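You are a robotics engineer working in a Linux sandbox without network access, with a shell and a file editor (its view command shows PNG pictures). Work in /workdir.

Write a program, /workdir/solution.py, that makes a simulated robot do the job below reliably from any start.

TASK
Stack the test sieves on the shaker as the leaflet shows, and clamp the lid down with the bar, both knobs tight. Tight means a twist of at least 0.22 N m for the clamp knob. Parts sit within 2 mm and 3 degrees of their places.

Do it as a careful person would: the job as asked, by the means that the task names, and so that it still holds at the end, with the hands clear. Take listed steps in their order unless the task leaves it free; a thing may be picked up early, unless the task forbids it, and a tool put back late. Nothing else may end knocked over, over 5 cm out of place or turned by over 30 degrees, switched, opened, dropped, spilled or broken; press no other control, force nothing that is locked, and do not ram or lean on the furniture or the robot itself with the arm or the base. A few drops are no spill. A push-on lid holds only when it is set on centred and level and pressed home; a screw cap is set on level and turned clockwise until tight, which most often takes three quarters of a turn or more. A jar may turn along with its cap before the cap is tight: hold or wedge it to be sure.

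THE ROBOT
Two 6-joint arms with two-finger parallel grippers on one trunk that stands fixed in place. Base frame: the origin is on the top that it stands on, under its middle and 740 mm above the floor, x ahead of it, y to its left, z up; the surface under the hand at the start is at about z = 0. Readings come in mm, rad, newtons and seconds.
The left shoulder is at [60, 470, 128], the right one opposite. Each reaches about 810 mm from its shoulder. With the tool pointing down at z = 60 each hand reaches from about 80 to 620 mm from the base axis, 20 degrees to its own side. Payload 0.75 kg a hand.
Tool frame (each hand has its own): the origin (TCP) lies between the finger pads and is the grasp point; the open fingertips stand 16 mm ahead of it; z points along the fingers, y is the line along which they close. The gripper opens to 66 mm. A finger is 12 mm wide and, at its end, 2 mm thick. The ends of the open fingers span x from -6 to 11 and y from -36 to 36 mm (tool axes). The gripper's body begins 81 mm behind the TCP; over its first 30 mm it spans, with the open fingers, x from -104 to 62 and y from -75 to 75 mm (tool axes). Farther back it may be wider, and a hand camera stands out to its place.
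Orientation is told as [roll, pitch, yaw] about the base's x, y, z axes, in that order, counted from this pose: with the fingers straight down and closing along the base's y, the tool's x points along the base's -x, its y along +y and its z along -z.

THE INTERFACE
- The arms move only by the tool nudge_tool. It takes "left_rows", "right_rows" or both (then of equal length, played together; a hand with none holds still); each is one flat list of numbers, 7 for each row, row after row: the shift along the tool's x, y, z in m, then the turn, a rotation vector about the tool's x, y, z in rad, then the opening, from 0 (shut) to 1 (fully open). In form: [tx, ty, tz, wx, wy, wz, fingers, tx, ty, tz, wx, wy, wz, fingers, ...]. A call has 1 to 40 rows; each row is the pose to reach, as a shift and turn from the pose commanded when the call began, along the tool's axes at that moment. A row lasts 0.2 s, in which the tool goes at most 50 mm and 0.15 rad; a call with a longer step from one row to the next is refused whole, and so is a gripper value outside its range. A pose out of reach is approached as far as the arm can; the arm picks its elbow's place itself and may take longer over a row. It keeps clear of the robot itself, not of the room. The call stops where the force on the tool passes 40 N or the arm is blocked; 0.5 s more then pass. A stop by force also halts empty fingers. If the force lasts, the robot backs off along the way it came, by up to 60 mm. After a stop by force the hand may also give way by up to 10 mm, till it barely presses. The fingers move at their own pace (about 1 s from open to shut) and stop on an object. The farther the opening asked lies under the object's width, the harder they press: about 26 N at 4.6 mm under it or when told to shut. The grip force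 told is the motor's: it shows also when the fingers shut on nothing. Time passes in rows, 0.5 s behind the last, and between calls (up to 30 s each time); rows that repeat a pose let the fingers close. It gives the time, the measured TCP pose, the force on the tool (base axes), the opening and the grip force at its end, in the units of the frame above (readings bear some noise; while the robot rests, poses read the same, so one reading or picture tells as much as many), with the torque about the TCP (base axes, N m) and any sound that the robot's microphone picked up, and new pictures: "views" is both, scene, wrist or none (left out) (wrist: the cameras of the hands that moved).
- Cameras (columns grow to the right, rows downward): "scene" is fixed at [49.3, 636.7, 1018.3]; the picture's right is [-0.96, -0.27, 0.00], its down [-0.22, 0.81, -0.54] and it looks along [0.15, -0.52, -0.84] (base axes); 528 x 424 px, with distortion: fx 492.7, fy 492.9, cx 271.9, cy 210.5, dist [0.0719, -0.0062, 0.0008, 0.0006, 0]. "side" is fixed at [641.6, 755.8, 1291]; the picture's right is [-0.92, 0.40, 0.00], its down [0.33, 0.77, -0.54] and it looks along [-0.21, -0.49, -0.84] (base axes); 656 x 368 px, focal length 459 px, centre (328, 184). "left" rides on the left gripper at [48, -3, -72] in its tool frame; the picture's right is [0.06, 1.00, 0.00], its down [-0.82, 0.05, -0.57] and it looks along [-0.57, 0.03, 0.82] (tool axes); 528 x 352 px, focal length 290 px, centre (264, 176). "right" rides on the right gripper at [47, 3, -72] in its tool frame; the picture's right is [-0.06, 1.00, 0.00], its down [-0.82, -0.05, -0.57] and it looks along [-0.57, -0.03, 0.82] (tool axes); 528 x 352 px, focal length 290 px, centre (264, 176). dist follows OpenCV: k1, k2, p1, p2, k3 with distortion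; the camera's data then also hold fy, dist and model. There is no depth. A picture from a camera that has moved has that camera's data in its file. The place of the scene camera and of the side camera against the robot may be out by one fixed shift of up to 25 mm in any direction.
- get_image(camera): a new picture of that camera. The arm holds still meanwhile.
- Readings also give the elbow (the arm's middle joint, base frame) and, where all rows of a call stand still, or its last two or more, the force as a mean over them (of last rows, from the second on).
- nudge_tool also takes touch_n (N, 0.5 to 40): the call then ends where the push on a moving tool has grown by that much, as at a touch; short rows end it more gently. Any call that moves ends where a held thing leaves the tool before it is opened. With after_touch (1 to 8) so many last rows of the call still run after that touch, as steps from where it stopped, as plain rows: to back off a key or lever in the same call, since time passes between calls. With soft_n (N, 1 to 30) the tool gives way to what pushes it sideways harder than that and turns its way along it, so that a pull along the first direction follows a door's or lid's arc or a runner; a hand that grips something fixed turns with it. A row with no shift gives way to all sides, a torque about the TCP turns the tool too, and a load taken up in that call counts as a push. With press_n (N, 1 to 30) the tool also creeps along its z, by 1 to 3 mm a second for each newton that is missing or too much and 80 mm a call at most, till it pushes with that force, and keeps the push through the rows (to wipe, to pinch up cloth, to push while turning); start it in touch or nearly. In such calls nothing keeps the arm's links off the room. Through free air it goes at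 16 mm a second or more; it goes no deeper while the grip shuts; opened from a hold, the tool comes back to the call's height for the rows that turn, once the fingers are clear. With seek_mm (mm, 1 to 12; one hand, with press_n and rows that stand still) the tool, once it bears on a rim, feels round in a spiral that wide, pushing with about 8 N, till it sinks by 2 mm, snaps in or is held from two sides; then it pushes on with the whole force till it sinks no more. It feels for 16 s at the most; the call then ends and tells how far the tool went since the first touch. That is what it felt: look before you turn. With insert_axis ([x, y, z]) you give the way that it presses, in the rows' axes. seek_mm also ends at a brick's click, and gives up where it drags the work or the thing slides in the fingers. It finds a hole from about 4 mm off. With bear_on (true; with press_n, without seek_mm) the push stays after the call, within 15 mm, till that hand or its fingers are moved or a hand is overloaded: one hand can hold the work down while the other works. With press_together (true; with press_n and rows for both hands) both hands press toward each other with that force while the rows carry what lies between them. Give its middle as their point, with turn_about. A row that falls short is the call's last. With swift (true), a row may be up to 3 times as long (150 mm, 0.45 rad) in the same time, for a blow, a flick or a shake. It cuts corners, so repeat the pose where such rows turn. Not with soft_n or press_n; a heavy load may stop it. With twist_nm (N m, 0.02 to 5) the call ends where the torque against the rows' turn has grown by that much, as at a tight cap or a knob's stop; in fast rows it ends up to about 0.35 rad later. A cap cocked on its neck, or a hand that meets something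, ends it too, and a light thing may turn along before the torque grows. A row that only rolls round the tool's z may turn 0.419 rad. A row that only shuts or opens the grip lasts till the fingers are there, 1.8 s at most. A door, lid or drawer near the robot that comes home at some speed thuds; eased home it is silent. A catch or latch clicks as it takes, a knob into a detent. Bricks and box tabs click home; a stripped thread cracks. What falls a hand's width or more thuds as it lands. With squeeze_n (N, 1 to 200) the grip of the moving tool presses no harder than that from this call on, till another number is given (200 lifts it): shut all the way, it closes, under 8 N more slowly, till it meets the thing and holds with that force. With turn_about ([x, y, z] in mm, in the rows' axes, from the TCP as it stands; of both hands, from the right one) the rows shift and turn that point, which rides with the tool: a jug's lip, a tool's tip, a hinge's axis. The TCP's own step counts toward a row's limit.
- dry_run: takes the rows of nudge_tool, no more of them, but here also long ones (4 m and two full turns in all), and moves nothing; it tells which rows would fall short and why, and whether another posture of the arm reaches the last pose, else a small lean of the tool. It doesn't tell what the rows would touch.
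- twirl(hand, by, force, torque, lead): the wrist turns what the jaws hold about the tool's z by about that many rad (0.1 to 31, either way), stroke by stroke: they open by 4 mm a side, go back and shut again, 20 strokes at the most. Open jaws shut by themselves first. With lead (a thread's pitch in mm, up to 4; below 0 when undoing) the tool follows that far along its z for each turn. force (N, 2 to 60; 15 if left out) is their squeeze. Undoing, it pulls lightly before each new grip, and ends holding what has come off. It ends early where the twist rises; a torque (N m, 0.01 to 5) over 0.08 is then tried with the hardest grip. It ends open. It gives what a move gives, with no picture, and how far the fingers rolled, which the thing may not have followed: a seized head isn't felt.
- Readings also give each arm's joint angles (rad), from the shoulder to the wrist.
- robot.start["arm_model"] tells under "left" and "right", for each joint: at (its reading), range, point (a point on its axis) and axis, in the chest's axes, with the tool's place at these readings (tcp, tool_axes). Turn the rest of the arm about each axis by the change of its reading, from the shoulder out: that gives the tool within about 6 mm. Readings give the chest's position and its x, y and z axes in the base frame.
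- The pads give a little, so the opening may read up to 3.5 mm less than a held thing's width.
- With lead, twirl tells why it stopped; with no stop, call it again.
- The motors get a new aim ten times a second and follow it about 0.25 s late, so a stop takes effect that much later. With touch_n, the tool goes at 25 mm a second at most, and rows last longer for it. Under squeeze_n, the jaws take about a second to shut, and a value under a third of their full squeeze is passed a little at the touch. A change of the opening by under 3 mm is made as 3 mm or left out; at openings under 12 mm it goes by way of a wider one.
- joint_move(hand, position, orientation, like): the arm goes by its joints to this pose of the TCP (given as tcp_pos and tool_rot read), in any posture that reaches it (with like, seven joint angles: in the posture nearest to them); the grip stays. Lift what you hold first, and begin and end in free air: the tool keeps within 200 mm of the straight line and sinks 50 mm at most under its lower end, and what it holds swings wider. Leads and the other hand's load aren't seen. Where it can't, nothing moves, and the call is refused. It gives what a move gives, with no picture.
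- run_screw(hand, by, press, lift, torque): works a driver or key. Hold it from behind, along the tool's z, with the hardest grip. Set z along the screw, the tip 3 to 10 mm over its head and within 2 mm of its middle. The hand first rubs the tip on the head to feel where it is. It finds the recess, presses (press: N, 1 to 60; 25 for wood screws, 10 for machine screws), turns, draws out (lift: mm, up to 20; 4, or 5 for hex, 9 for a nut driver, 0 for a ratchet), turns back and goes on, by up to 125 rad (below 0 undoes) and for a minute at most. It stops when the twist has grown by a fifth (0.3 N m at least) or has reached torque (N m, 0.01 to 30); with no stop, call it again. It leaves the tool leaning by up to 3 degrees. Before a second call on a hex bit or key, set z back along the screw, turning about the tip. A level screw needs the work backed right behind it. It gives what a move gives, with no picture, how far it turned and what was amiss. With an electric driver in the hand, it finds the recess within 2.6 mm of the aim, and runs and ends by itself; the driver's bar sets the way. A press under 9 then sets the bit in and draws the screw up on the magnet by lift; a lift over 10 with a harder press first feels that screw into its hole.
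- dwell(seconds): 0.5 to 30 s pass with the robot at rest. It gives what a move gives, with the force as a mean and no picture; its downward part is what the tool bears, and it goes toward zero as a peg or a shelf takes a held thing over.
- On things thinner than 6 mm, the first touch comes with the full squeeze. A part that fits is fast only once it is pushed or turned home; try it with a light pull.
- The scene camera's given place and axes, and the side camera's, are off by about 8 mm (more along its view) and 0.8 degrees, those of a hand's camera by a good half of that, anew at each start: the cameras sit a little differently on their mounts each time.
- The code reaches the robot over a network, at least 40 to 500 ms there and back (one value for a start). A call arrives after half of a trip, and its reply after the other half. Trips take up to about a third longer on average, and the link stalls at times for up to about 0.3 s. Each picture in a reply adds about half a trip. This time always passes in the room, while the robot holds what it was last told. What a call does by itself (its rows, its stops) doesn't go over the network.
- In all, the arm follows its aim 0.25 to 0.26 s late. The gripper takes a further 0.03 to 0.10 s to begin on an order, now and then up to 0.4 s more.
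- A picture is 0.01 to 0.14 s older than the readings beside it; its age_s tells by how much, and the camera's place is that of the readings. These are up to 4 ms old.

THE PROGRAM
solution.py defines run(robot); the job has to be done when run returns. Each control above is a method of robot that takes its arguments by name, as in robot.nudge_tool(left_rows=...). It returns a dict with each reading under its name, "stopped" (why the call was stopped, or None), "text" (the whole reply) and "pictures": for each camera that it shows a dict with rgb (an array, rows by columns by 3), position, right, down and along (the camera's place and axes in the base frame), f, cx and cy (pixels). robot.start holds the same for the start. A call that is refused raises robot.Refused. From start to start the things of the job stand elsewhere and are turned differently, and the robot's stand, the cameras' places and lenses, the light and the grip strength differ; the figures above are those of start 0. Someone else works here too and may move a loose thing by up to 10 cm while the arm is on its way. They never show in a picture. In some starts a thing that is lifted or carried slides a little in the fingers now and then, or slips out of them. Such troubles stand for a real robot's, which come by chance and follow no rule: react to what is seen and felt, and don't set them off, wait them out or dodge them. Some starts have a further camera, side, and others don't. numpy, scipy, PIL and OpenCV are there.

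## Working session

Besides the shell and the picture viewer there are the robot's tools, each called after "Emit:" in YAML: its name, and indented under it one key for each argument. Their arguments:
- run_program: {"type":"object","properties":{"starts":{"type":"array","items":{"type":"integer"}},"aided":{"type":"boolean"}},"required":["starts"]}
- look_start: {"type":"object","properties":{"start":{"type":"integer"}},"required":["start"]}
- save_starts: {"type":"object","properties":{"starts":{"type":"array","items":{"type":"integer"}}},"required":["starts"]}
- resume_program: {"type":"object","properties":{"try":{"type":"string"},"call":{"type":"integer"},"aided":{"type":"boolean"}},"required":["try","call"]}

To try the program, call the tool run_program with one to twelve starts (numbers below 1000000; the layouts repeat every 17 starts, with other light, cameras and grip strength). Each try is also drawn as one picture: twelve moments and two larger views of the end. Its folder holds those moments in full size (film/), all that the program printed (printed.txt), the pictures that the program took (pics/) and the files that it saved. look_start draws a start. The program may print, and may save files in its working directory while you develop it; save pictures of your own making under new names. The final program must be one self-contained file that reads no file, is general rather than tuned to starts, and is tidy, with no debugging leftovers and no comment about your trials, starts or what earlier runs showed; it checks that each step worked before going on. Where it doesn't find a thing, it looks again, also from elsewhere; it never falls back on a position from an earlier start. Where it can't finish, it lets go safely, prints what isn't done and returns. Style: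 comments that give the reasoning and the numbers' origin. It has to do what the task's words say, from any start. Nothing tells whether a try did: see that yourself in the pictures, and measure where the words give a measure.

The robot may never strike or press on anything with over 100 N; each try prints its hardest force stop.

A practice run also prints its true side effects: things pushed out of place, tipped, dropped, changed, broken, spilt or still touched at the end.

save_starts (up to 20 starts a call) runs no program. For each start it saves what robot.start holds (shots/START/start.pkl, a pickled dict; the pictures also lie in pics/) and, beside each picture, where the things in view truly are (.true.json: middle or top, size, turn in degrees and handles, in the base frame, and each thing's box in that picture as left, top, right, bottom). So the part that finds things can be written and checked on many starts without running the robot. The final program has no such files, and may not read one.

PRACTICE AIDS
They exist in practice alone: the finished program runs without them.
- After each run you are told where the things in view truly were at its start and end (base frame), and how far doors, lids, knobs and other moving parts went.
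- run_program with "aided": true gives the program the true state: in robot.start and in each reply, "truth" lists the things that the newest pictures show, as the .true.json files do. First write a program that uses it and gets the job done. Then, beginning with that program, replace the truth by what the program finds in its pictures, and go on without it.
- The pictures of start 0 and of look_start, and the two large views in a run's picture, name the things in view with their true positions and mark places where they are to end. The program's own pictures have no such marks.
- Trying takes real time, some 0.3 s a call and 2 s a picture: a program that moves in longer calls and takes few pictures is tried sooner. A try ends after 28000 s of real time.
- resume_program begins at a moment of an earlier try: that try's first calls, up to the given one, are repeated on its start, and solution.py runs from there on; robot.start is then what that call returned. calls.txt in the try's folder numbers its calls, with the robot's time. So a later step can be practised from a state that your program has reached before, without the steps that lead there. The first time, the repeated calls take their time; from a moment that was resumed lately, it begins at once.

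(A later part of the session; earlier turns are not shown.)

```bash
cd /workdir && ls && wc -l src/* dev/* && cat src/a_geom.py src/b_arm.py
```

```text
build.py
dev
mont.py
pics
runs
shots
solution.py
src
start0
tmp
    92 src/a_geom.py
   243 src/b_arm.py
   203 src/c_view.py
   169 src/d_shaker.py
   158 src/e_room.py
   337 src/f_parts.py
   233 src/g_cell.py
   167 src/h_hand.py
    34 dev/ba0.py
    73 dev/ba1.py
    21 dev/ba2.py
    14 dev/cal0.py
    35 dev/cal1.py
    51 dev/cal2.py
    31 dev/cal3.py
    29 dev/cal4.py
    39 dev/cal5.py
    23 dev/dims.py
    13 dev/dr.py
     8 dev/dr2.py
    60 dev/e1.py
    58 dev/e2.py
    53 dev/e3.py
    14 dev/e4.py
    25 dev/e5.py
    35 dev/e_common.py
    28 dev/ef.py
    29 dev/fr0.py
    14 dev/fr1.py
    30 dev/fr2.py
    56 dev/harness.py
    31 dev/kin.py
    72 dev/lib.py
     5 dev/ov.py
     2 dev/say.sh
    28 dev/sh0.py
    58 dev/shk.py
    15 dev/t_det.py
     6 dev/t_det2.py
    24 dev/t_shk.py
    70 dev/x0.py
    24 dev/x2.py
    19 dev/x3.py
    21 dev/x4.py
  2750 total
from functools import cached_property
from itertools import islice

import cv2
import numpy as np
from scipy.optimize import least_squares
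from scipy.sparse.csgraph import dijkstra
from scipy.spatial.transform import Rotation

# ---------------------------------------------------------------- poses

UP = np.array([0.0, 0.0, 1.0])
FINGERS_DOWN = np.diag([-1.0, 1.0, -1.0])  # the tool's axes at roll = pitch = yaw = 0


class Failure(Exception):
    """A step did not work; the text says which."""


def turn(axis, angle):
    """Rotation matrices about x (0), y (1) or z (2), for one angle or an array of them."""
    angle = np.asarray(angle, float)
    i, j = (axis + 1) % 3, (axis + 2) % 3
    m = np.zeros(angle.shape + (3, 3))
    m[..., axis, axis] = 1.0
    m[..., i, i] = m[..., j, j] = np.cos(angle)
    m[..., j, i] = np.sin(angle)
    m[..., i, j] = -np.sin(angle)
    return m


def from_rotvec(w):
    return Rotation.from_rotvec(w).as_matrix()


def to_rotvec(m):
    return Rotation.from_matrix(m).as_rotvec()


def unit(v):
    return v / (np.linalg.norm(v, axis=-1, keepdims=True) + 1e-12)


class Pose:
    """A place p (mm) and axes R (columns), or an array of such."""

    def __init__(self, p=(0, 0, 0), R=np.eye(3)):
        p, R = np.asarray(p, float), np.asarray(R, float)
        shape = np.broadcast_shapes(p.shape[:-1], R.shape[:-2])
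        self.p, self.R = np.broadcast_to(p, shape + (3,)), np.broadcast_to(R, shape + (3, 3))

    def __matmul__(self, other):
        return Pose(self.p + np.einsum("...ij,...j->...i", self.R, other.p), self.R @ other.R)

    def __getitem__(self, index):
        return Pose(self.p[index], self.R[index])

    def __call__(self, points):
        """Points (n, 3) of this frame, in the outer one."""
        return self.p[..., None, :] + points @ np.swapaxes(self.R, -1, -2)

    def inverse(self):
        back = np.swapaxes(self.R, -1, -2)
        return Pose(-np.einsum("...ij,...j->...i", back, self.p), back)

    def shifted(self, by):
        return Pose(self.p + by, self.R)

    def moved(self, twist):
        """Shifted by twist[:3] and turned in place by twist[3:], both in outer axes."""
        return Pose(self.p + twist[:3], from_rotvec(twist[3:]) @ self.R)

    def minus(self, other):
        """The twist that takes other to this pose."""
        return np.concatenate([self.p - other.p, to_rotvec(self.R @ np.swapaxes(other.R, -1, -2))], -1)

    def lean(self):
        """Degrees between its z and the vertical."""
        return np.degrees(np.arccos(min(1.0, abs(self.R[2, 2]))))

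    def yaw(self):
        return np.arctan2(self.R[1, 0], self.R[0, 0])


def yawed(angle):
    return Pose(R=turn(2, angle))


def hand_axes(yaw, pitch=0.0, roll=0.0):
    """Axes of a hand that points down; a negative pitch swings the fingers the way its camera looks."""
    return turn(2, yaw) @ turn(1, pitch) @ turn(0, roll) @ FINGERS_DOWN


# ---------------------------------------------------------------- the arms

FULL_OPENING = 66.0
JOINTS = [0, 1, 3, 4, 5, 6]  # the third of the seven told angles is always 0
WAIST_LIMIT, ELBOW_LIMIT = 1.33, 2.58  # beyond these the controller holds the arm off the robot's body
# Half of each joint's dead band, measured by stepping it to and fro (degrees).
DEAD_BAND = np.radians([0.14, 0.9, 0.35, 0.08, 0.12, 0.08])
DROOP = np.radians([0, -0.6, 0, 0, 0, 0])  # the shoulder hangs this far under its aim
ROW_MM, ROW_RAD = 30.0, 0.11  # top pace: leaves room under a row's limits for the dead-band jumps

# An arm's calibration: joint zeros (6), the hand camera's error (6), the base's pose in the
# shaker's frame (6), and the give of shoulder, elbow and wrist per metre of overhang (3).
ZERO, MOUNT, BASE, GIVE = slice(0, 6), slice(6, 12), slice(12, 18), slice(18, 21)
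# Spread of each before any picture, after the robot's description.  The waist's zero is the
# same thing as a turn of the base, and the base's x, y and yaw are wholly open.
CALIBRATION_SPREAD = np.array([1e-4, 0.015, 0.015, 0.08, 0.03, 0.08, 4, 4, 4, 0.007, 0.007, 0.007,
                               300, 300, 1.5, 0.003, 0.003, 0.5, 0.01, 0.01, 0.01])


class Chain:
    """Nominal kinematics of one arm, sized from robot.start["arm_model"]."""

    def __init__(self, start, name):
        model = start["arm_model"][name]
        points, axes = np.array(model["point"]), np.array(model["axis"])
        self.sign = np.sign(axes[0, 2])  # the left arm's waist and roll joints count the other way
        self.shoulder = points[1] + start["chest position"]
        self.upper = np.linalg.norm(points[3] - points[1])
        self.fore = np.linalg.norm(points[5] - points[3])
        self.hand = np.linalg.norm(model["tcp"] - points[5])
        reach = points[3] - points[1]
        waist = self.sign * model["at"][0]
        # The upper arm is cranked: at a reading of 0 it already leans forward by this much.
        self.crank = np.arctan2(reach[0] * np.cos(waist) + reach[1] * np.sin(waist), reach[2]) - model["at"][1]
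        self.low, self.high = np.array(model["range"])[JOINTS].T
        self.high[[0, 2]] = WAIST_LIMIT, ELBOW_LIMIT

    def links(self, q):
        """Elbow, wrist and tool pose for joint angles (..., 6)."""
        s = self.sign
        R = turn(2, s * q[..., 0]) @ turn(1, q[..., 1] + self.crank)
        elbow = self.shoulder + self.upper * R[..., 2]
        R = R @ turn(1, q[..., 2] - self.crank)
        wrist = elbow + self.fore * R[..., 2]
        R = R @ turn(2, s * q[..., 3]) @ turn(1, q[..., 4])
        return elbow, wrist, Pose(wrist + self.hand * R[..., 2], R @ turn(2, s * q[..., 5]))

    def forward(self, q):
        return self.links(q)[2]

    def inverse(self, pose):
        """Elbow-up joint angles for a pose or an array of them; NaN where it is too far."""
        s = self.sign
        w = pose.p - self.hand * pose.R[..., 2] - self.shoulder
        waist, out = np.arctan2(w[..., 1], w[..., 0]), np.hypot(w[..., 0], w[..., 1])
        cos = (out ** 2 + w[..., 2] ** 2 - self.upper ** 2 - self.fore ** 2) / (2 * self.upper * self.fore)
        bend = np.arccos(np.where(np.abs(cos) < 1, cos, np.nan))
        lean = np.arctan2(out, w[..., 2]) - np.arctan2(self.fore * np.sin(bend), self.upper + self.fore * np.cos(bend))
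        m = np.swapaxes(turn(2, waist) @ turn(1, lean + bend), -1, -2) @ pose.R
        return np.stack([s * waist, lean - self.crank, bend + self.crank, s * np.arctan2(m[..., 1, 2], m[..., 0, 2]),
                         np.arccos(np.clip(m[..., 2, 2], -1, 1)), s * np.arctan2(m[..., 2, 1], -m[..., 2, 0])], -1)

    def jacobian(self, q):
        return self.forward(q + 1e-5 * np.eye(6)).minus(self.forward(q)).T / 1e-5

    def slack(self, q):
        """How far (rad) the nearest joint is from its end, a straight elbow counting as one."""
        ends = np.minimum(q - self.low, self.high - q).min(-1)
        return np.nan_to_num(np.minimum(ends, (q[..., 2] - self.crank) / 3), nan=-1.0)


class Arm:
    """One arm: where it truly is, given its calibration, and how to get it somewhere exactly.

    Joint angles q are always the motors'; poses are true ones, in the shaker's frame.
    """

    def __init__(self, robot, name):
        self.robot, self.name = robot, name
        self.chain = Chain(robot.start, name)
        self.calibration = np.zeros(21)
        self.sightings = []  # pictures of the shaker that the calibration rests on
        self.bench_colour = BENCH_GREEN  # as this hand's camera shows it
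        self.read(robot.start)
        self.mount = self.told_pose(robot.start).inverse() @ told_camera(robot.start["pictures"][name])
        self.opening = FULL_OPENING
        self.aim = self.q.copy()  # the joint angles that stand commanded
        self.droop = DROOP.copy()  # aim minus reading, friction apart
        self.band = DEAD_BAND.copy()
        self.held, self.hold = None, None  # the Part in the fingers, and its pose in the tool's frame

    # -- where it is

    def told_pose(self, reply):
        return Pose(reply[self.name + "_tcp_pos"], hand_axes(*reply[self.name + "_tool_rot"][::-1]))

    def read(self, reply):
        """Take the joint angles from a reply; the told TCP pose has noise of its own and halves theirs."""
        q = np.array(reply[self.name + "_joint angles"])[JOINTS]
        weight = np.array([5.0] * 3 + [1300.0] * 3)  # 0.2 mm and 0.75 mrad of noise
        system = np.vstack([self.chain.jacobian(q) * weight[:, None], 1400 * np.eye(6)])
        gap = self.told_pose(reply).minus(self.chain.forward(q)) * weight
        self.q = q + np.linalg.lstsq(system, np.r_[gap, np.zeros(6)], rcond=None)[0]
        self.width = reply[self.name + "_width"]
        self.reply = reply

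    def joint_error(self, q, calibration):
        """True minus read joint angles."""
        pitch = np.cumsum(q[..., [1, 2, 4]], -1) + [self.chain.crank, 0, 0]
        overhang = np.cumsum((np.sin(pitch) * [0.3, 0.3, 0.12])[..., ::-1], -1)[..., ::-1]
        error = np.zeros(q.shape) + calibration[ZERO]
        error[..., [1, 2, 4]] += calibration[GIVE] * overhang
        return error

    def base(self, calibration=None):
        return Pose().moved((self.calibration if calibration is None else calibration)[BASE])

    def pose_at(self, q, calibration=None):
        calibration = self.calibration if calibration is None else calibration
        return self.base(calibration) @ self.chain.forward(q + self.joint_error(q, calibration))

    def camera_in_hand(self, calibration=None):
        return self.mount.moved((self.calibration if calibration is None else calibration)[MOUNT])

    def angles_for(self, pose):
        true = self.chain.inverse(self.base().inverse() @ pose)
        return true - self.joint_error(true - self.calibration[ZERO], self.calibration)

    @property
    def pose(self):
        return self.pose_at(self.q)

    @property
    def shoulder(self):
        return self.base()(self.chain.shoulder[None])[0]

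    # -- moving

    def send(self, aims, **options):
        """Command the joint aims one after the other.  Returns why they were cut short, or None."""
        aims = np.vstack([self.aim, aims])
        poses = self.chain.forward(aims)
        steps = poses[1:].minus(poses[:-1])
        # A row may go 50 mm and 0.15 rad: split what is longer.
        pieces = 1 + np.maximum(np.linalg.norm(steps[:, :3], axis=1) / 42, np.linalg.norm(steps[:, 3:], axis=1) / 0.135)
        aims = np.vstack([np.linspace(a, b, int(n) + 1)[1:] for a, b, n in zip(aims, aims[1:], pieces)])
        while len(aims):
            poses = self.chain.forward(self.aim).inverse() @ self.chain.forward(aims)
            turns = Rotation.from_matrix(poses.R)
            # A call's turns must stay under half a circle, or they would run the other way round.
            count = min(40, int(np.argmax(np.r_[turns.magnitude() > 2.8, True])))
            rows = np.c_[poses.p / 1000, turns.as_rotvec(), np.full(len(aims), self.opening / FULL_OPENING)]
            try:
                reply = self.robot.nudge_tool(**{self.name + "_rows": rows[:count].ravel().tolist()}, **options)
            except self.robot.Refused as refusal:
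                return "refused: %s" % refusal
            self.read(reply)
            self.aim, aims = aims[count - 1], aims[count:]
            trouble = reply["stopped"] or next((reply[key] for key in reply if "out of reach" in key), None)
            if trouble:
                self.lose_aim()
                return trouble
        return None

    def lose_aim(self):
        """After a stop, the controller aims at about where the arm is."""
        self.aim, self.droop = self.q.copy(), DROOP.copy()

    def follow(self, path, rest=2, learn=True, **options):
        """Run through the joint angles of path, each joint aimed one dead band ahead of its motion.

        With learn, the way is through free air, so that what is missed at its end is droop or friction.
        """
        aims, last, way = [], self.q, np.zeros(6)
        for q in path:
            way = np.clip(way + (q - last) / np.radians(0.2), -1, 1)
            aims.append(q + self.droop + way * self.band)
            last = q
        # Left aimed ahead, a joint would creep on for seconds; aimed at the middle of its band, it stands.
        trouble = self.send(np.array(aims + [aims[-1]] * rest + [last + self.droop]), **options)
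        if learn and not trouble:
            miss = np.clip(last - self.q, -0.02, 0.02)
            self.droop = np.clip(self.droop + 0.4 * miss, DROOP - 0.04, DROOP + 0.04)
            self.band = np.clip(self.band + 0.15 * miss * way * (np.abs(way) == 1), 0.5 * DEAD_BAND, 1.6 * DEAD_BAND)
        return trouble

    def eased(self, angles_along, pace):
        """Joint angles, one set a row, along a curve over 0..1: gentle at both ends, at most pace mm a row."""
        poses = self.chain.forward(angles_along(np.linspace(0, 1, 13)))
        steps = poses[1:].minus(poses[:-1])
        rows = 12 * max(np.linalg.norm(steps[:, :3], axis=1).max() / pace,
                        np.linalg.norm(steps[:, 3:], axis=1).max() / ROW_RAD)
        speed = np.ones(int(np.ceil(rows)) + 2)
        speed[0] = speed[-1] = 0.35
        speed[1] = speed[-2] = 0.7
        return angles_along(np.cumsum(speed) / speed.sum())

    def swing(self, q, pace=ROW_MM):
        """Go to the joint angles q, all joints in step."""
        first = self.q
        return self.follow(self.eased(lambda t: first + t[:, None] * (q - first), pace))

    def slide(self, pose, pace=10.0, **options):
        """Go to the pose in a straight line."""
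        first = self.pose
        twist = pose.minus(first)

        def along(t):
            q = self.angles_for(Pose(first.p + t[:, None] * twist[:3], from_rotvec(t[:, None] * twist[3:]) @ first.R))
            # A stretched arm may start just outside what the model reaches: go by the joints there.
            return np.where(np.isnan(q), self.q + t[:, None] * (self.angles_for(pose) - self.q), q)

        if self.chain.slack(self.angles_for(pose)) <= 0:
            return "out of reach"
        return self.follow(self.eased(along, pace), **options)

    def settle(self, pose, within=0.5, tries=6, pace=10.0):
        """Slide to the pose and correct until it is met.  True if it is.

        Height gets three times the tolerance: it is the coarsest axis, and contact ends a descent anyway.
        """
        for _ in range(tries):
            if self.slide(pose, pace):
                return False
            miss = self.pose.minus(pose)
            if max(np.hypot(*miss[:2]), abs(miss[2]) / 3, 50 * np.linalg.norm(miss[3:])) < within:
                return True
        return False

    def grip(self, opening, **options):
        """Set the fingers' opening (mm); a row that does only that lasts until they are there."""
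        self.opening = opening
        return self.send(np.array([self.aim] * 3), **options)

    def look(self):
        return View(self, self.robot.get_image(camera=self.name)["pictures"][self.name])


def told_camera(picture):
    axes = np.array([picture["right"], picture["down"], picture["along"]]).T
    return Pose(picture["position"], Rotation.from_matrix(axes).as_matrix())
```

```bash
cd /workdir && cat src/c_view.py src/d_shaker.py
```

```text
# ---------------------------------------------------------------- pictures

ANY, DARK, COLOUR = range(3)  # what an edge is known by: any step, or how its inside looks
BENCH_GREEN = np.array([135.0, 150.0, 132.0])  # the bench's colour where the shaker's plate looks grey
# Corners of one finger in tool axes, y counted from its pad outward; carved from pictures by the other hand.
FINGER_HULL = np.array([[x, y, z] for z, ends, thick in ((16, (-3.5, 8), (0, 2)), (-25, (-15, 17), (1.5, 17)),
                                                    (-50, (-25, 25), (4, 25))) for x in ends for y in thick])


def sample(image, uv):
    """Bilinear values of an image at pixel places (rows, columns, 2)."""
    uv = uv.astype(np.float32)
    return cv2.remap(image, uv[..., 0], uv[..., 1], cv2.INTER_LINEAR, borderMode=cv2.BORDER_REPLICATE)


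def disc(size):
    return cv2.getStructuringElement(cv2.MORPH_ELLIPSE, (size, size))


def ramp(value, zero, one):
    return np.clip((value - zero) / (one - zero), 0, 1)


class Tones:
    """How much (0 to 1) each pixel of a colour-balanced picture looks like bare bench, black, or bare metal and paper."""

    def __init__(self, image):
        self.chroma = self.chroma_of(image)
        self.saturation, value = np.abs(self.chroma), image.mean(2) / BENCH_GREEN.mean()
        self.dark = ramp(value, 0.62, 0.42) * ramp(self.saturation, 0.45, 0.3)
        # Grey lies 0.13 from the bench's faint green, which takes a little smoothing to tell from grain.
        off_green = np.abs(self.chroma_of(cv2.GaussianBlur(image, (0, 0), 1.0)) - self.chroma_of(BENCH_GREEN))
        self.bare = ramp(off_green, 0.1, 0.06) * ramp(value, 0.4, 0.55) * ramp(value, 1.45, 1.3)
        self.pale = (1 - self.bare) * ramp(value, 0.48, 0.68) * ramp(self.saturation, 0.35, 0.25)

    @staticmethod
    def chroma_of(rgb):
        """Hue as the angle and saturation as the size of a complex number; the 15 calms black pixels."""
        r, g, b = np.moveaxis(rgb, -1, 0)
        return (r - g + 0.577j * (r + g - 2 * b)) / ((r + g + b) / 3 + 15)

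    def hued(self, hue, saturation):
        """How much each pixel looks like paint of this hue (degrees) and saturation, even if blurred or shaded."""
        off = np.abs(np.angle(self.chroma * np.exp(-1j * np.radians(hue)), deg=True))
        # Strong paints keep their hue within 3 degrees; weak ones are pulled about by what they blur into.
        slack = 9 / saturation ** 1.5
        return (ramp(off, 1.3 * slack, 0.7 * slack) * ramp(self.saturation, 0.38 * saturation, 0.7 * saturation)).astype(np.float32)


class View:
    """A picture from a hand's camera, placed by that arm's present calibration."""

    def __init__(self, arm, picture):
        self.arm, self.q, self.width = arm, arm.q.copy(), arm.width
        self.image = cv2.GaussianBlur(np.asarray(picture["rgb"], np.float32), (0, 0), 0.7)
        self.f = picture["f"]
        self.centre = np.array([picture["cx"], picture["cy"]]) - 0.5  # pixel centres lie on whole numbers
        self.free = self.beside_fingers()

    @property
    def camera(self):
        return self.arm.pose_at(self.q) @ self.arm.camera_in_hand()

    def pixels(self, points, camera=None):
        camera = camera or self.camera
        local = (points - camera.p) @ camera.R
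        return np.where(local[..., 2:] > 5, local[..., :2] / np.maximum(local[..., 2:], 5) * self.f + self.centre, -1e4)

    def rays(self, uv):
        return unit(np.concatenate([(uv - self.centre) / self.f, np.ones(uv.shape[:-1] + (1,))], -1) @ self.camera.R.T)

    def on_plane(self, uv, height):
        eye, rays = self.camera.p, self.rays(uv)
        return eye + rays * ((height - eye[2]) / np.minimum(rays[..., 2], -1e-3))[..., None]

    def beside_fingers(self):
        """1 where the picture shows the room and not the fingers."""
        free = np.ones(self.image.shape[:2], np.uint8)
        free[[0, 1, -2, -1]] = free[:, [0, 1, -2, -1]] = 0
        for side in (-1, 1):
            corners = self.pixels((FINGER_HULL + [0, self.width / 2, 0]) * [1, side, 1], self.arm.camera_in_hand())
            cv2.fillConvexPoly(free, cv2.convexHull(np.int32(corners[corners[:, 0] > -1e4])), 0)
        # Until the camera's seat is calibrated, the outline may be some 4 mm off.
        return cv2.erode(free, np.ones((9, 9) if len(self.arm.sightings) > 3 else (25, 25), np.uint8))

    @cached_property
    def tones(self):
        return Tones(self.image * (BENCH_GREEN / self.arm.bench_colour).astype(np.float32))

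    def sees(self, uv):
        at = np.clip(np.rint(uv).astype(int), 0, np.array(self.free.shape[::-1]) - 1)
        return self.free[at[..., 1], at[..., 0]] > 0

    def mean_at(self, tone, points):
        """The mean of a tone over those of the points that the picture shows; 0 if under a third."""
        uv = self.pixels(points)
        seen = self.sees(uv)
        return float(sample(tone, uv[None])[0, seen].mean()) if seen.mean() > 0.33 else 0.0

    def edges_near(self, uv, normals, cues, reach, likeness):
        """Along each normal, the offset (pixels) and strength of the best edge of the wanted sort."""
        offsets = np.arange(-reach - 2, reach + 2.01, 0.5)
        line = uv[:, None] + offsets[:, None] * normals[:, None]
        across = (normals[:, ::-1] * [-1, 1])[:, None]
        profile = sum(sample(self.image, line + k * across) for k in (-1, 0, 1)) / 3
        step = profile[:, 4:-2] - profile[:, 2:-4]
        strength = np.linalg.norm(step, axis=2)
        strength[cues == DARK] = step[cues == DARK].sum(2) / np.sqrt(3)
        if likeness is not None:
            like = sample(likeness, line)
            strength[cues == COLOUR] *= np.clip(1.5 * (like[:, :-6] - like[:, 6:]), 0, 1)[cues == COLOUR]
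        offsets = offsets[3:-3]
        mid = strength[:, 1:-1]
        peaks = mid * (mid >= strength[:, :-2]) * (mid >= strength[:, 2:])
        # The root keeps a strong edge farther off from outbidding a fair one close by.
        best = (np.sqrt(np.maximum(peaks, 0)) * np.exp(-0.5 * (offsets[1:-1] / reach) ** 2)).argmax(1)
        rows = np.arange(len(uv))
        a, b, c = (strength[rows, best + k] for k in range(3))
        return offsets[best + 1] + np.clip(0.25 * (a - c) / np.minimum(a - 2 * b + c, -1e-6), -0.25, 0.25), peaks[rows, best]


class Edges:
    """Points on a thing's edges in its own frame: place, direction, the way out of the thing, and cue."""

    def __init__(self, *runs):
        runs = [run for run in runs if len(run[0])]
        self.points, self.along, self.out = (
            np.vstack([np.broadcast_to(np.asarray(run[k], float), run[0].shape) for run in runs]) for k in range(3))
        self.cues = np.concatenate([np.full(len(run[0]), run[3]) for run in runs])
        self.first_run = len(runs[0][0])


class Fit:
    """A shape's pose as found in a picture, and how well the picture bears it out."""

    def __init__(self, pose, information, matched, visible, total, score):
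        self.pose, self.information, self.matched, self.score = pose, information, matched, score
        self.share, self.in_view = matched / max(visible, 1), visible / total


def fit_shape(view, shape, guess, spread, reaches=(6, 4, 3, 2), likeness=None, start=None):
    """Move a shape from its guessed pose until its edges lie on the picture's.

    shape(eye) gives the Edges seen from a place in the shape's frame; spread is the guess's
    uncertainty (3 shifts, 3 turns, or a covariance); each pass looks for edges within the next of reaches (pixels).
    """
    camera, pose = view.camera, start or guess
    prior = np.linalg.inv(np.diag(np.square(spread)) if np.ndim(spread) == 1 else spread)
    for reach in reaches:
        edges = shape(pose.inverse()(camera.p[None])[0])
        points = pose(edges.points)
        uv = view.pixels(points, camera)
        normals = unit(view.pixels(points + 0.1 * edges.along @ pose.R.T, camera) - uv)[:, ::-1] * [1, -1]
        outward = view.pixels(points + 0.1 * edges.out @ pose.R.T, camera) - uv
        normals *= np.where((normals * outward).sum(1) < 0, -1, 1)[:, None]
        seen = view.sees(uv)
        if seen.sum() < 8:
            return Fit(guess, np.zeros((6, 6)), 0, 0, 1, 0.0)
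        uv, normals, own = uv[seen], normals[seen], edges.points[seen]
        offset, strength = view.edges_near(uv, normals, edges.cues[seen], reach, likeness)
        found = uv + offset[:, None] * normals
        trust = np.clip((strength - 2.5) / 6, 0, 1)  # steps under 2.5 grey levels are the camera's grain
        for _ in range(4):
            points = pose(own)
            local = (points - camera.p) @ camera.R
            miss = ((local[:, :2] / local[:, 2:] * view.f + view.centre - found) * normals).sum(1)
            slope = np.c_[normals, -(normals * local[:, :2]).sum(1) / local[:, 2]] * view.f / local[:, 2:] @ camera.R.T
            jacobian = np.c_[slope, np.cross(points - pose.p, slope)]
            # Cauchy weights.  Neighbouring points err alike, so each counts as 1 px, not its true 0.3.
            weight = trust / (1 + (miss / (0.25 * reach)) ** 2)
            information = jacobian.T @ (jacobian * weight[:, None])
            pose = pose.moved(-np.linalg.solve(information + prior,
                                               jacobian.T @ (weight * miss) + prior @ pose.minus(guess)))
    score = (trust * np.exp(-0.5 * (miss / 0.6) ** 2)).sum()
    return Fit(pose, information, int(((np.abs(miss) < 1) & (trust > 0.3)).sum()), len(miss), len(seen), score)


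def circle(radius, height, count=72, centre=(0, 0)):
    """Points, tangents and outward directions round a level circle."""
    angle = (np.arange(count) + 0.3) * 2 * np.pi / count
    out = np.c_[np.cos(angle), np.sin(angle), np.zeros(count)]
    return out * radius + [*centre, height], np.cross(UP, out), out


def drum_outline(eye, radius, low, high, cue, count=72, centre=(0, 0)):
    """The outline of an upright drum: its foot where the wall faces the eye, its top elsewhere."""
    points, along, out = circle(radius, high, count, centre)
    points[out @ (eye - [*centre, 0]) > radius, 2] = low
    return points, along, out, cue


def bore_outline(eye, radius, low, high, cue, count=72):
    """The outline of the floor seen down an upright bore."""
    points, along, out = circle(radius, high, count)
    points[out @ eye < radius, 2] = low
    # Keep what is seen through both ends of the bore.
    keep = np.ones(count, bool)
    for height in (low, high):
        through = eye + (points - eye) * ((height - eye[2]) / (points[:, 2] - eye[2]))[:, None]
        keep &= np.hypot(through[:, 0], through[:, 1]) < radius + 0.05
    return points[keep], along[keep], -out[keep], cue


# ---------------------------------------------------------------- the shaker
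# Its sizes (mm) are from a fit to hand-camera pictures from all sides.  Its frame, in which
# all the work is planned, lies on the bench under the ring's middle, y along the posts.

PLATE_Z, PLATE_HALF = 42.0, (55.0, 94.0)
RING_OUTER, RING_INNER, RING_TOP = 44.5, 37.2, 48.3
POST_Y, POST_RADIUS, POST_SHOULDER = 78.0, 6.9, 208.0
STUD_RADIUS, STUD_TOP = 3.8, 228.0
BODY_HALF = (72.0, 112.0)


def shaker_edges(eye, stack_top=0.0, posts=True):
    """The shaker's edges that neither a post nor a stack that high hides from the eye."""
    runs = [drum_outline(eye, RING_OUTER, PLATE_Z, RING_TOP, DARK, 60)]
    if not stack_top:
        runs.append(bore_outline(eye, RING_INNER, PLATE_Z, RING_TOP, DARK, 60))
    span = np.linspace(-0.92, 0.92, 18)[:, None]
    for side in (-1, 1):
        for axis in (0, 1):
            out, along = side * np.eye(3)[axis], np.eye(3)[1 - axis]
            points = out * PLATE_HALF[axis] + span * along * PLATE_HALF[1 - axis] + PLATE_Z * UP
            # Where the plate's flank shows, it is darker than the top and has a second edge at its foot.
            flank = out @ eye > PLATE_HALF[axis]
            runs.append((points, along, -out, DARK) if flank else (points, along, out, ANY))
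        foot = np.array([0, side * POST_Y, 0])
        toward = (eye - foot) * [1, 1, 0]
        distance = np.linalg.norm(toward)
        if not posts or distance < 20:
            continue
        toward /= distance
        across = np.cross(UP, toward)
        for radius, heights in ((POST_RADIUS, np.linspace(PLATE_Z + 20, POST_SHOULDER - 5, 20)),
                                (STUD_RADIUS, np.linspace(POST_SHOULDER + 8, STUD_TOP - 3, 3))):
            for edge in (-1, 1):
                out = toward * radius / distance + edge * across * np.sqrt(1 - (radius / distance) ** 2)
                runs.append((foot + radius * out + heights[:, None] * UP, UP, out, ANY))
    edges = Edges(*runs)
    hidden = np.zeros(len(edges.points), bool)
    for y, radius, top in ((-POST_Y, POST_RADIUS + 1.5, STUD_TOP + 3), (POST_Y, POST_RADIUS + 1.5, STUD_TOP + 3),
                           (0, 42.0, stack_top + 1)):
        hidden |= behind_column(eye, edges.points, (0, y), radius, top)
    return Edges(*((edges.points[keep], edges.along[keep], edges.out[keep], cue)
                   for cue in (ANY, DARK) for keep in [~hidden & (edges.cues == cue)]))


def behind_column(eye, points, centre, radius, top):
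    """Which of the points an upright column hides from the eye; points on the column itself are left out."""
    start, ray = points[:, :2] - centre, eye - points
    a, b = (ray[:, :2] ** 2).sum(1) + 1e-9, (ray[:, :2] * start).sum(1)
    c = (start ** 2).sum(1) - radius ** 2
    entry = (-b - np.sqrt(np.maximum(b * b - a * c, 0))) / a
    return (b * b > a * c) & (entry > 0) & (entry < 1) & (points[:, 2] + entry * ray[:, 2] < top)


def ring_candidates(view, middle, half, count):
    """Pixels where a black ring may lie on a bright plate, within half (mm) of middle; the best first."""
    cell = 2.0
    grid = flat_grid(middle, half, cell, RING_TOP - 2)
    uv = view.pixels(grid)
    seen = view.sees(uv).astype(np.float32)
    brightest = sample(view.image.max(2), uv)
    darkest = sample(view.image.min(2), uv)
    # Before calibration the ring's image may be 4 mm out of round, so take the darkest within that.
    ring = disc_mean(cv2.erode(brightest, np.ones((5, 5), np.uint8)), seen, 39 / cell, 43 / cell)
    plate = np.minimum(disc_mean(darkest, seen, 0, 28 / cell), disc_mean(darkest, seen, 50 / cell, 54 / cell))
    score = np.nan_to_num((plate - ring) / (plate + 20), nan=-1)
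    return [uv[at] for at in peaks_of(score, 0.25, 30 / cell)[:count]]


def flat_grid(middle, half, cell, height):
    """Points of a level square grid, indexed [x, y]."""
    steps = np.arange(-half, half + 1e-6, cell)
    x, y = np.meshgrid(middle[0] + steps, middle[1] + steps, indexing="ij")
    return np.dstack([x, y, np.full(x.shape, height)])


def masked_mean(image, seen, kernel, least=0.7):
    """The mean of an image under a kernel, over what is seen; NaN where too little is."""
    kernel = kernel.astype(np.float32) / kernel.sum()
    cover = cv2.filter2D(seen, -1, kernel, borderType=cv2.BORDER_CONSTANT)
    total = cv2.filter2D(image * seen, -1, kernel, borderType=cv2.BORDER_CONSTANT)
    return np.where(cover > least, total / np.maximum(cover, 1e-3), np.nan)


def disc_mean(image, seen, inner, outer, least=0.7):
    steps = np.arange(-int(outer), int(outer) + 1)
    radius = np.hypot(*np.meshgrid(steps, steps))
    return masked_mean(image, seen, (radius >= inner) & (radius <= outer), least)


def peaks_of(score, least, apart):
    """Indices of a map's highest places that score at least least and lie apart; the best first."""
    score, found = score.copy(), []
    rows, columns = np.indices(score.shape)
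    while score.max() >= least:
        at = np.unravel_index(score.argmax(), score.shape)
        found.append(at)
        score[np.hypot(rows - at[0], columns - at[1]) < apart] = -np.inf
    return found


def find_shaker(view, half, yaws):
    """The shaker's pose in a picture whose camera may be placed some degrees wrong, or None."""
    eye, best = view.camera.p, None
    spread = [40, 40, 15, 0.08, 0.08, 0.15]
    for uv in ring_candidates(view, (0, 0), half, 3):
        ring = view.on_plane(uv, RING_TOP - 2)
        # The ring fixes the place; the plate then gives the yaw, and the posts the lean.
        flat = max((fit_shape(view, lambda e: shaker_edges(e, posts=False), Pose(ring * [1, 1, 0], turn(2, yaw)),
                              spread, (9, 7, 5, 3, 2)) for yaw in yaws), key=lambda fit: fit.score)
        if flat.share < 0.5:
            continue
        pivot = flat.pose(np.array([[0, 0, PLATE_Z]]))[0]
        sideways = unit(np.cross(UP, pivot - eye))
        for lean in np.radians([[0, 0], [2, 0], [-2, 0], [0, 2], [0, -2]]):
            R = from_rotvec(lean[0] * sideways + lean[1] * np.cross(sideways, UP)) @ flat.pose.R
            fit = fit_shape(view, shaker_edges, flat.pose, spread, (5, 4, 3, 2, 2), start=Pose(pivot - PLATE_Z * R[:, 2], R))
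            if best is None or fit.score > best.score:
                best = fit
    return best if best and best.share > 0.65 and best.matched > 120 else None


class Sighting:
    """The shaker's pose relative to a hand's camera in one picture, with its weight."""

    def __init__(self, view, fit, stack_top=0.0):
        self.view, self.stack_top = view, stack_top
        self.take(fit)

    def take(self, fit):
        camera = self.view.camera
        self.in_camera = camera.inverse() @ fit.pose
        # The readings' own noise (0.2 mm, 0.7 mrad at the camera) adds to the fit's.
        lever = np.eye(6)
        lever[:3, 3:] = np.cross(fit.pose.p - camera.p, np.eye(3))
        noise = lever @ np.diag([0.2] * 3 + [0.0007] * 3) ** 2 @ lever.T
        vague = np.diag([1e-4] * 3 + [1.0] * 3)
        covariance = np.linalg.inv(fit.information + vague) + noise
        # Kept in the shaker's own axes, so that it outlasts changes of the calibration.
        axes = np.kron(np.eye(2), fit.pose.R)
        self.whiten = np.linalg.inv(np.linalg.cholesky(axes.T @ covariance @ axes))


def recalibrate(arm, passes=1):
    """Fit the arm's calibration so that all its sightings put the shaker at the origin.

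    Between passes each picture is fitted anew from where the others place it, which gets it off wrong edges.
    """
    q = np.array([s.view.q for s in arm.sightings])
    centre = np.zeros(21)
    centre[BASE] = arm.calibration[BASE] * [1, 1, 0, 0, 0, 1]
    for index in range(passes):
        if index:
            for s in arm.sightings:
                s.take(fit_shape(s.view, lambda eye: shaker_edges(eye, s.stack_top), Pose(),
                                 [5, 5, 5, 0.02, 0.02, 0.02], (3, 2, 1.5)))
        seen = Pose([s.in_camera.p for s in arm.sightings], [s.in_camera.R for s in arm.sightings])
        whiten = np.array([s.whiten for s in arm.sightings])

        def misfit(calibration):
            shaker = arm.pose_at(q, calibration) @ arm.camera_in_hand(calibration) @ seen
            each = np.einsum("nij,nj->ni", whiten, shaker.minus(Pose()))
            # A picture that disagrees with the rest by over 4 sigma counts for less and less.
            size = (each ** 2).sum(1, keepdims=True) / 16 + 1e-9
            return np.r_[(each * np.sqrt(np.log1p(size) / size)).ravel(), (calibration - centre) / CALIBRATION_SPREAD]

        arm.calibration = least_squares(misfit, arm.calibration, x_scale=np.minimum(CALIBRATION_SPREAD, 10), max_nfev=40).x
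```

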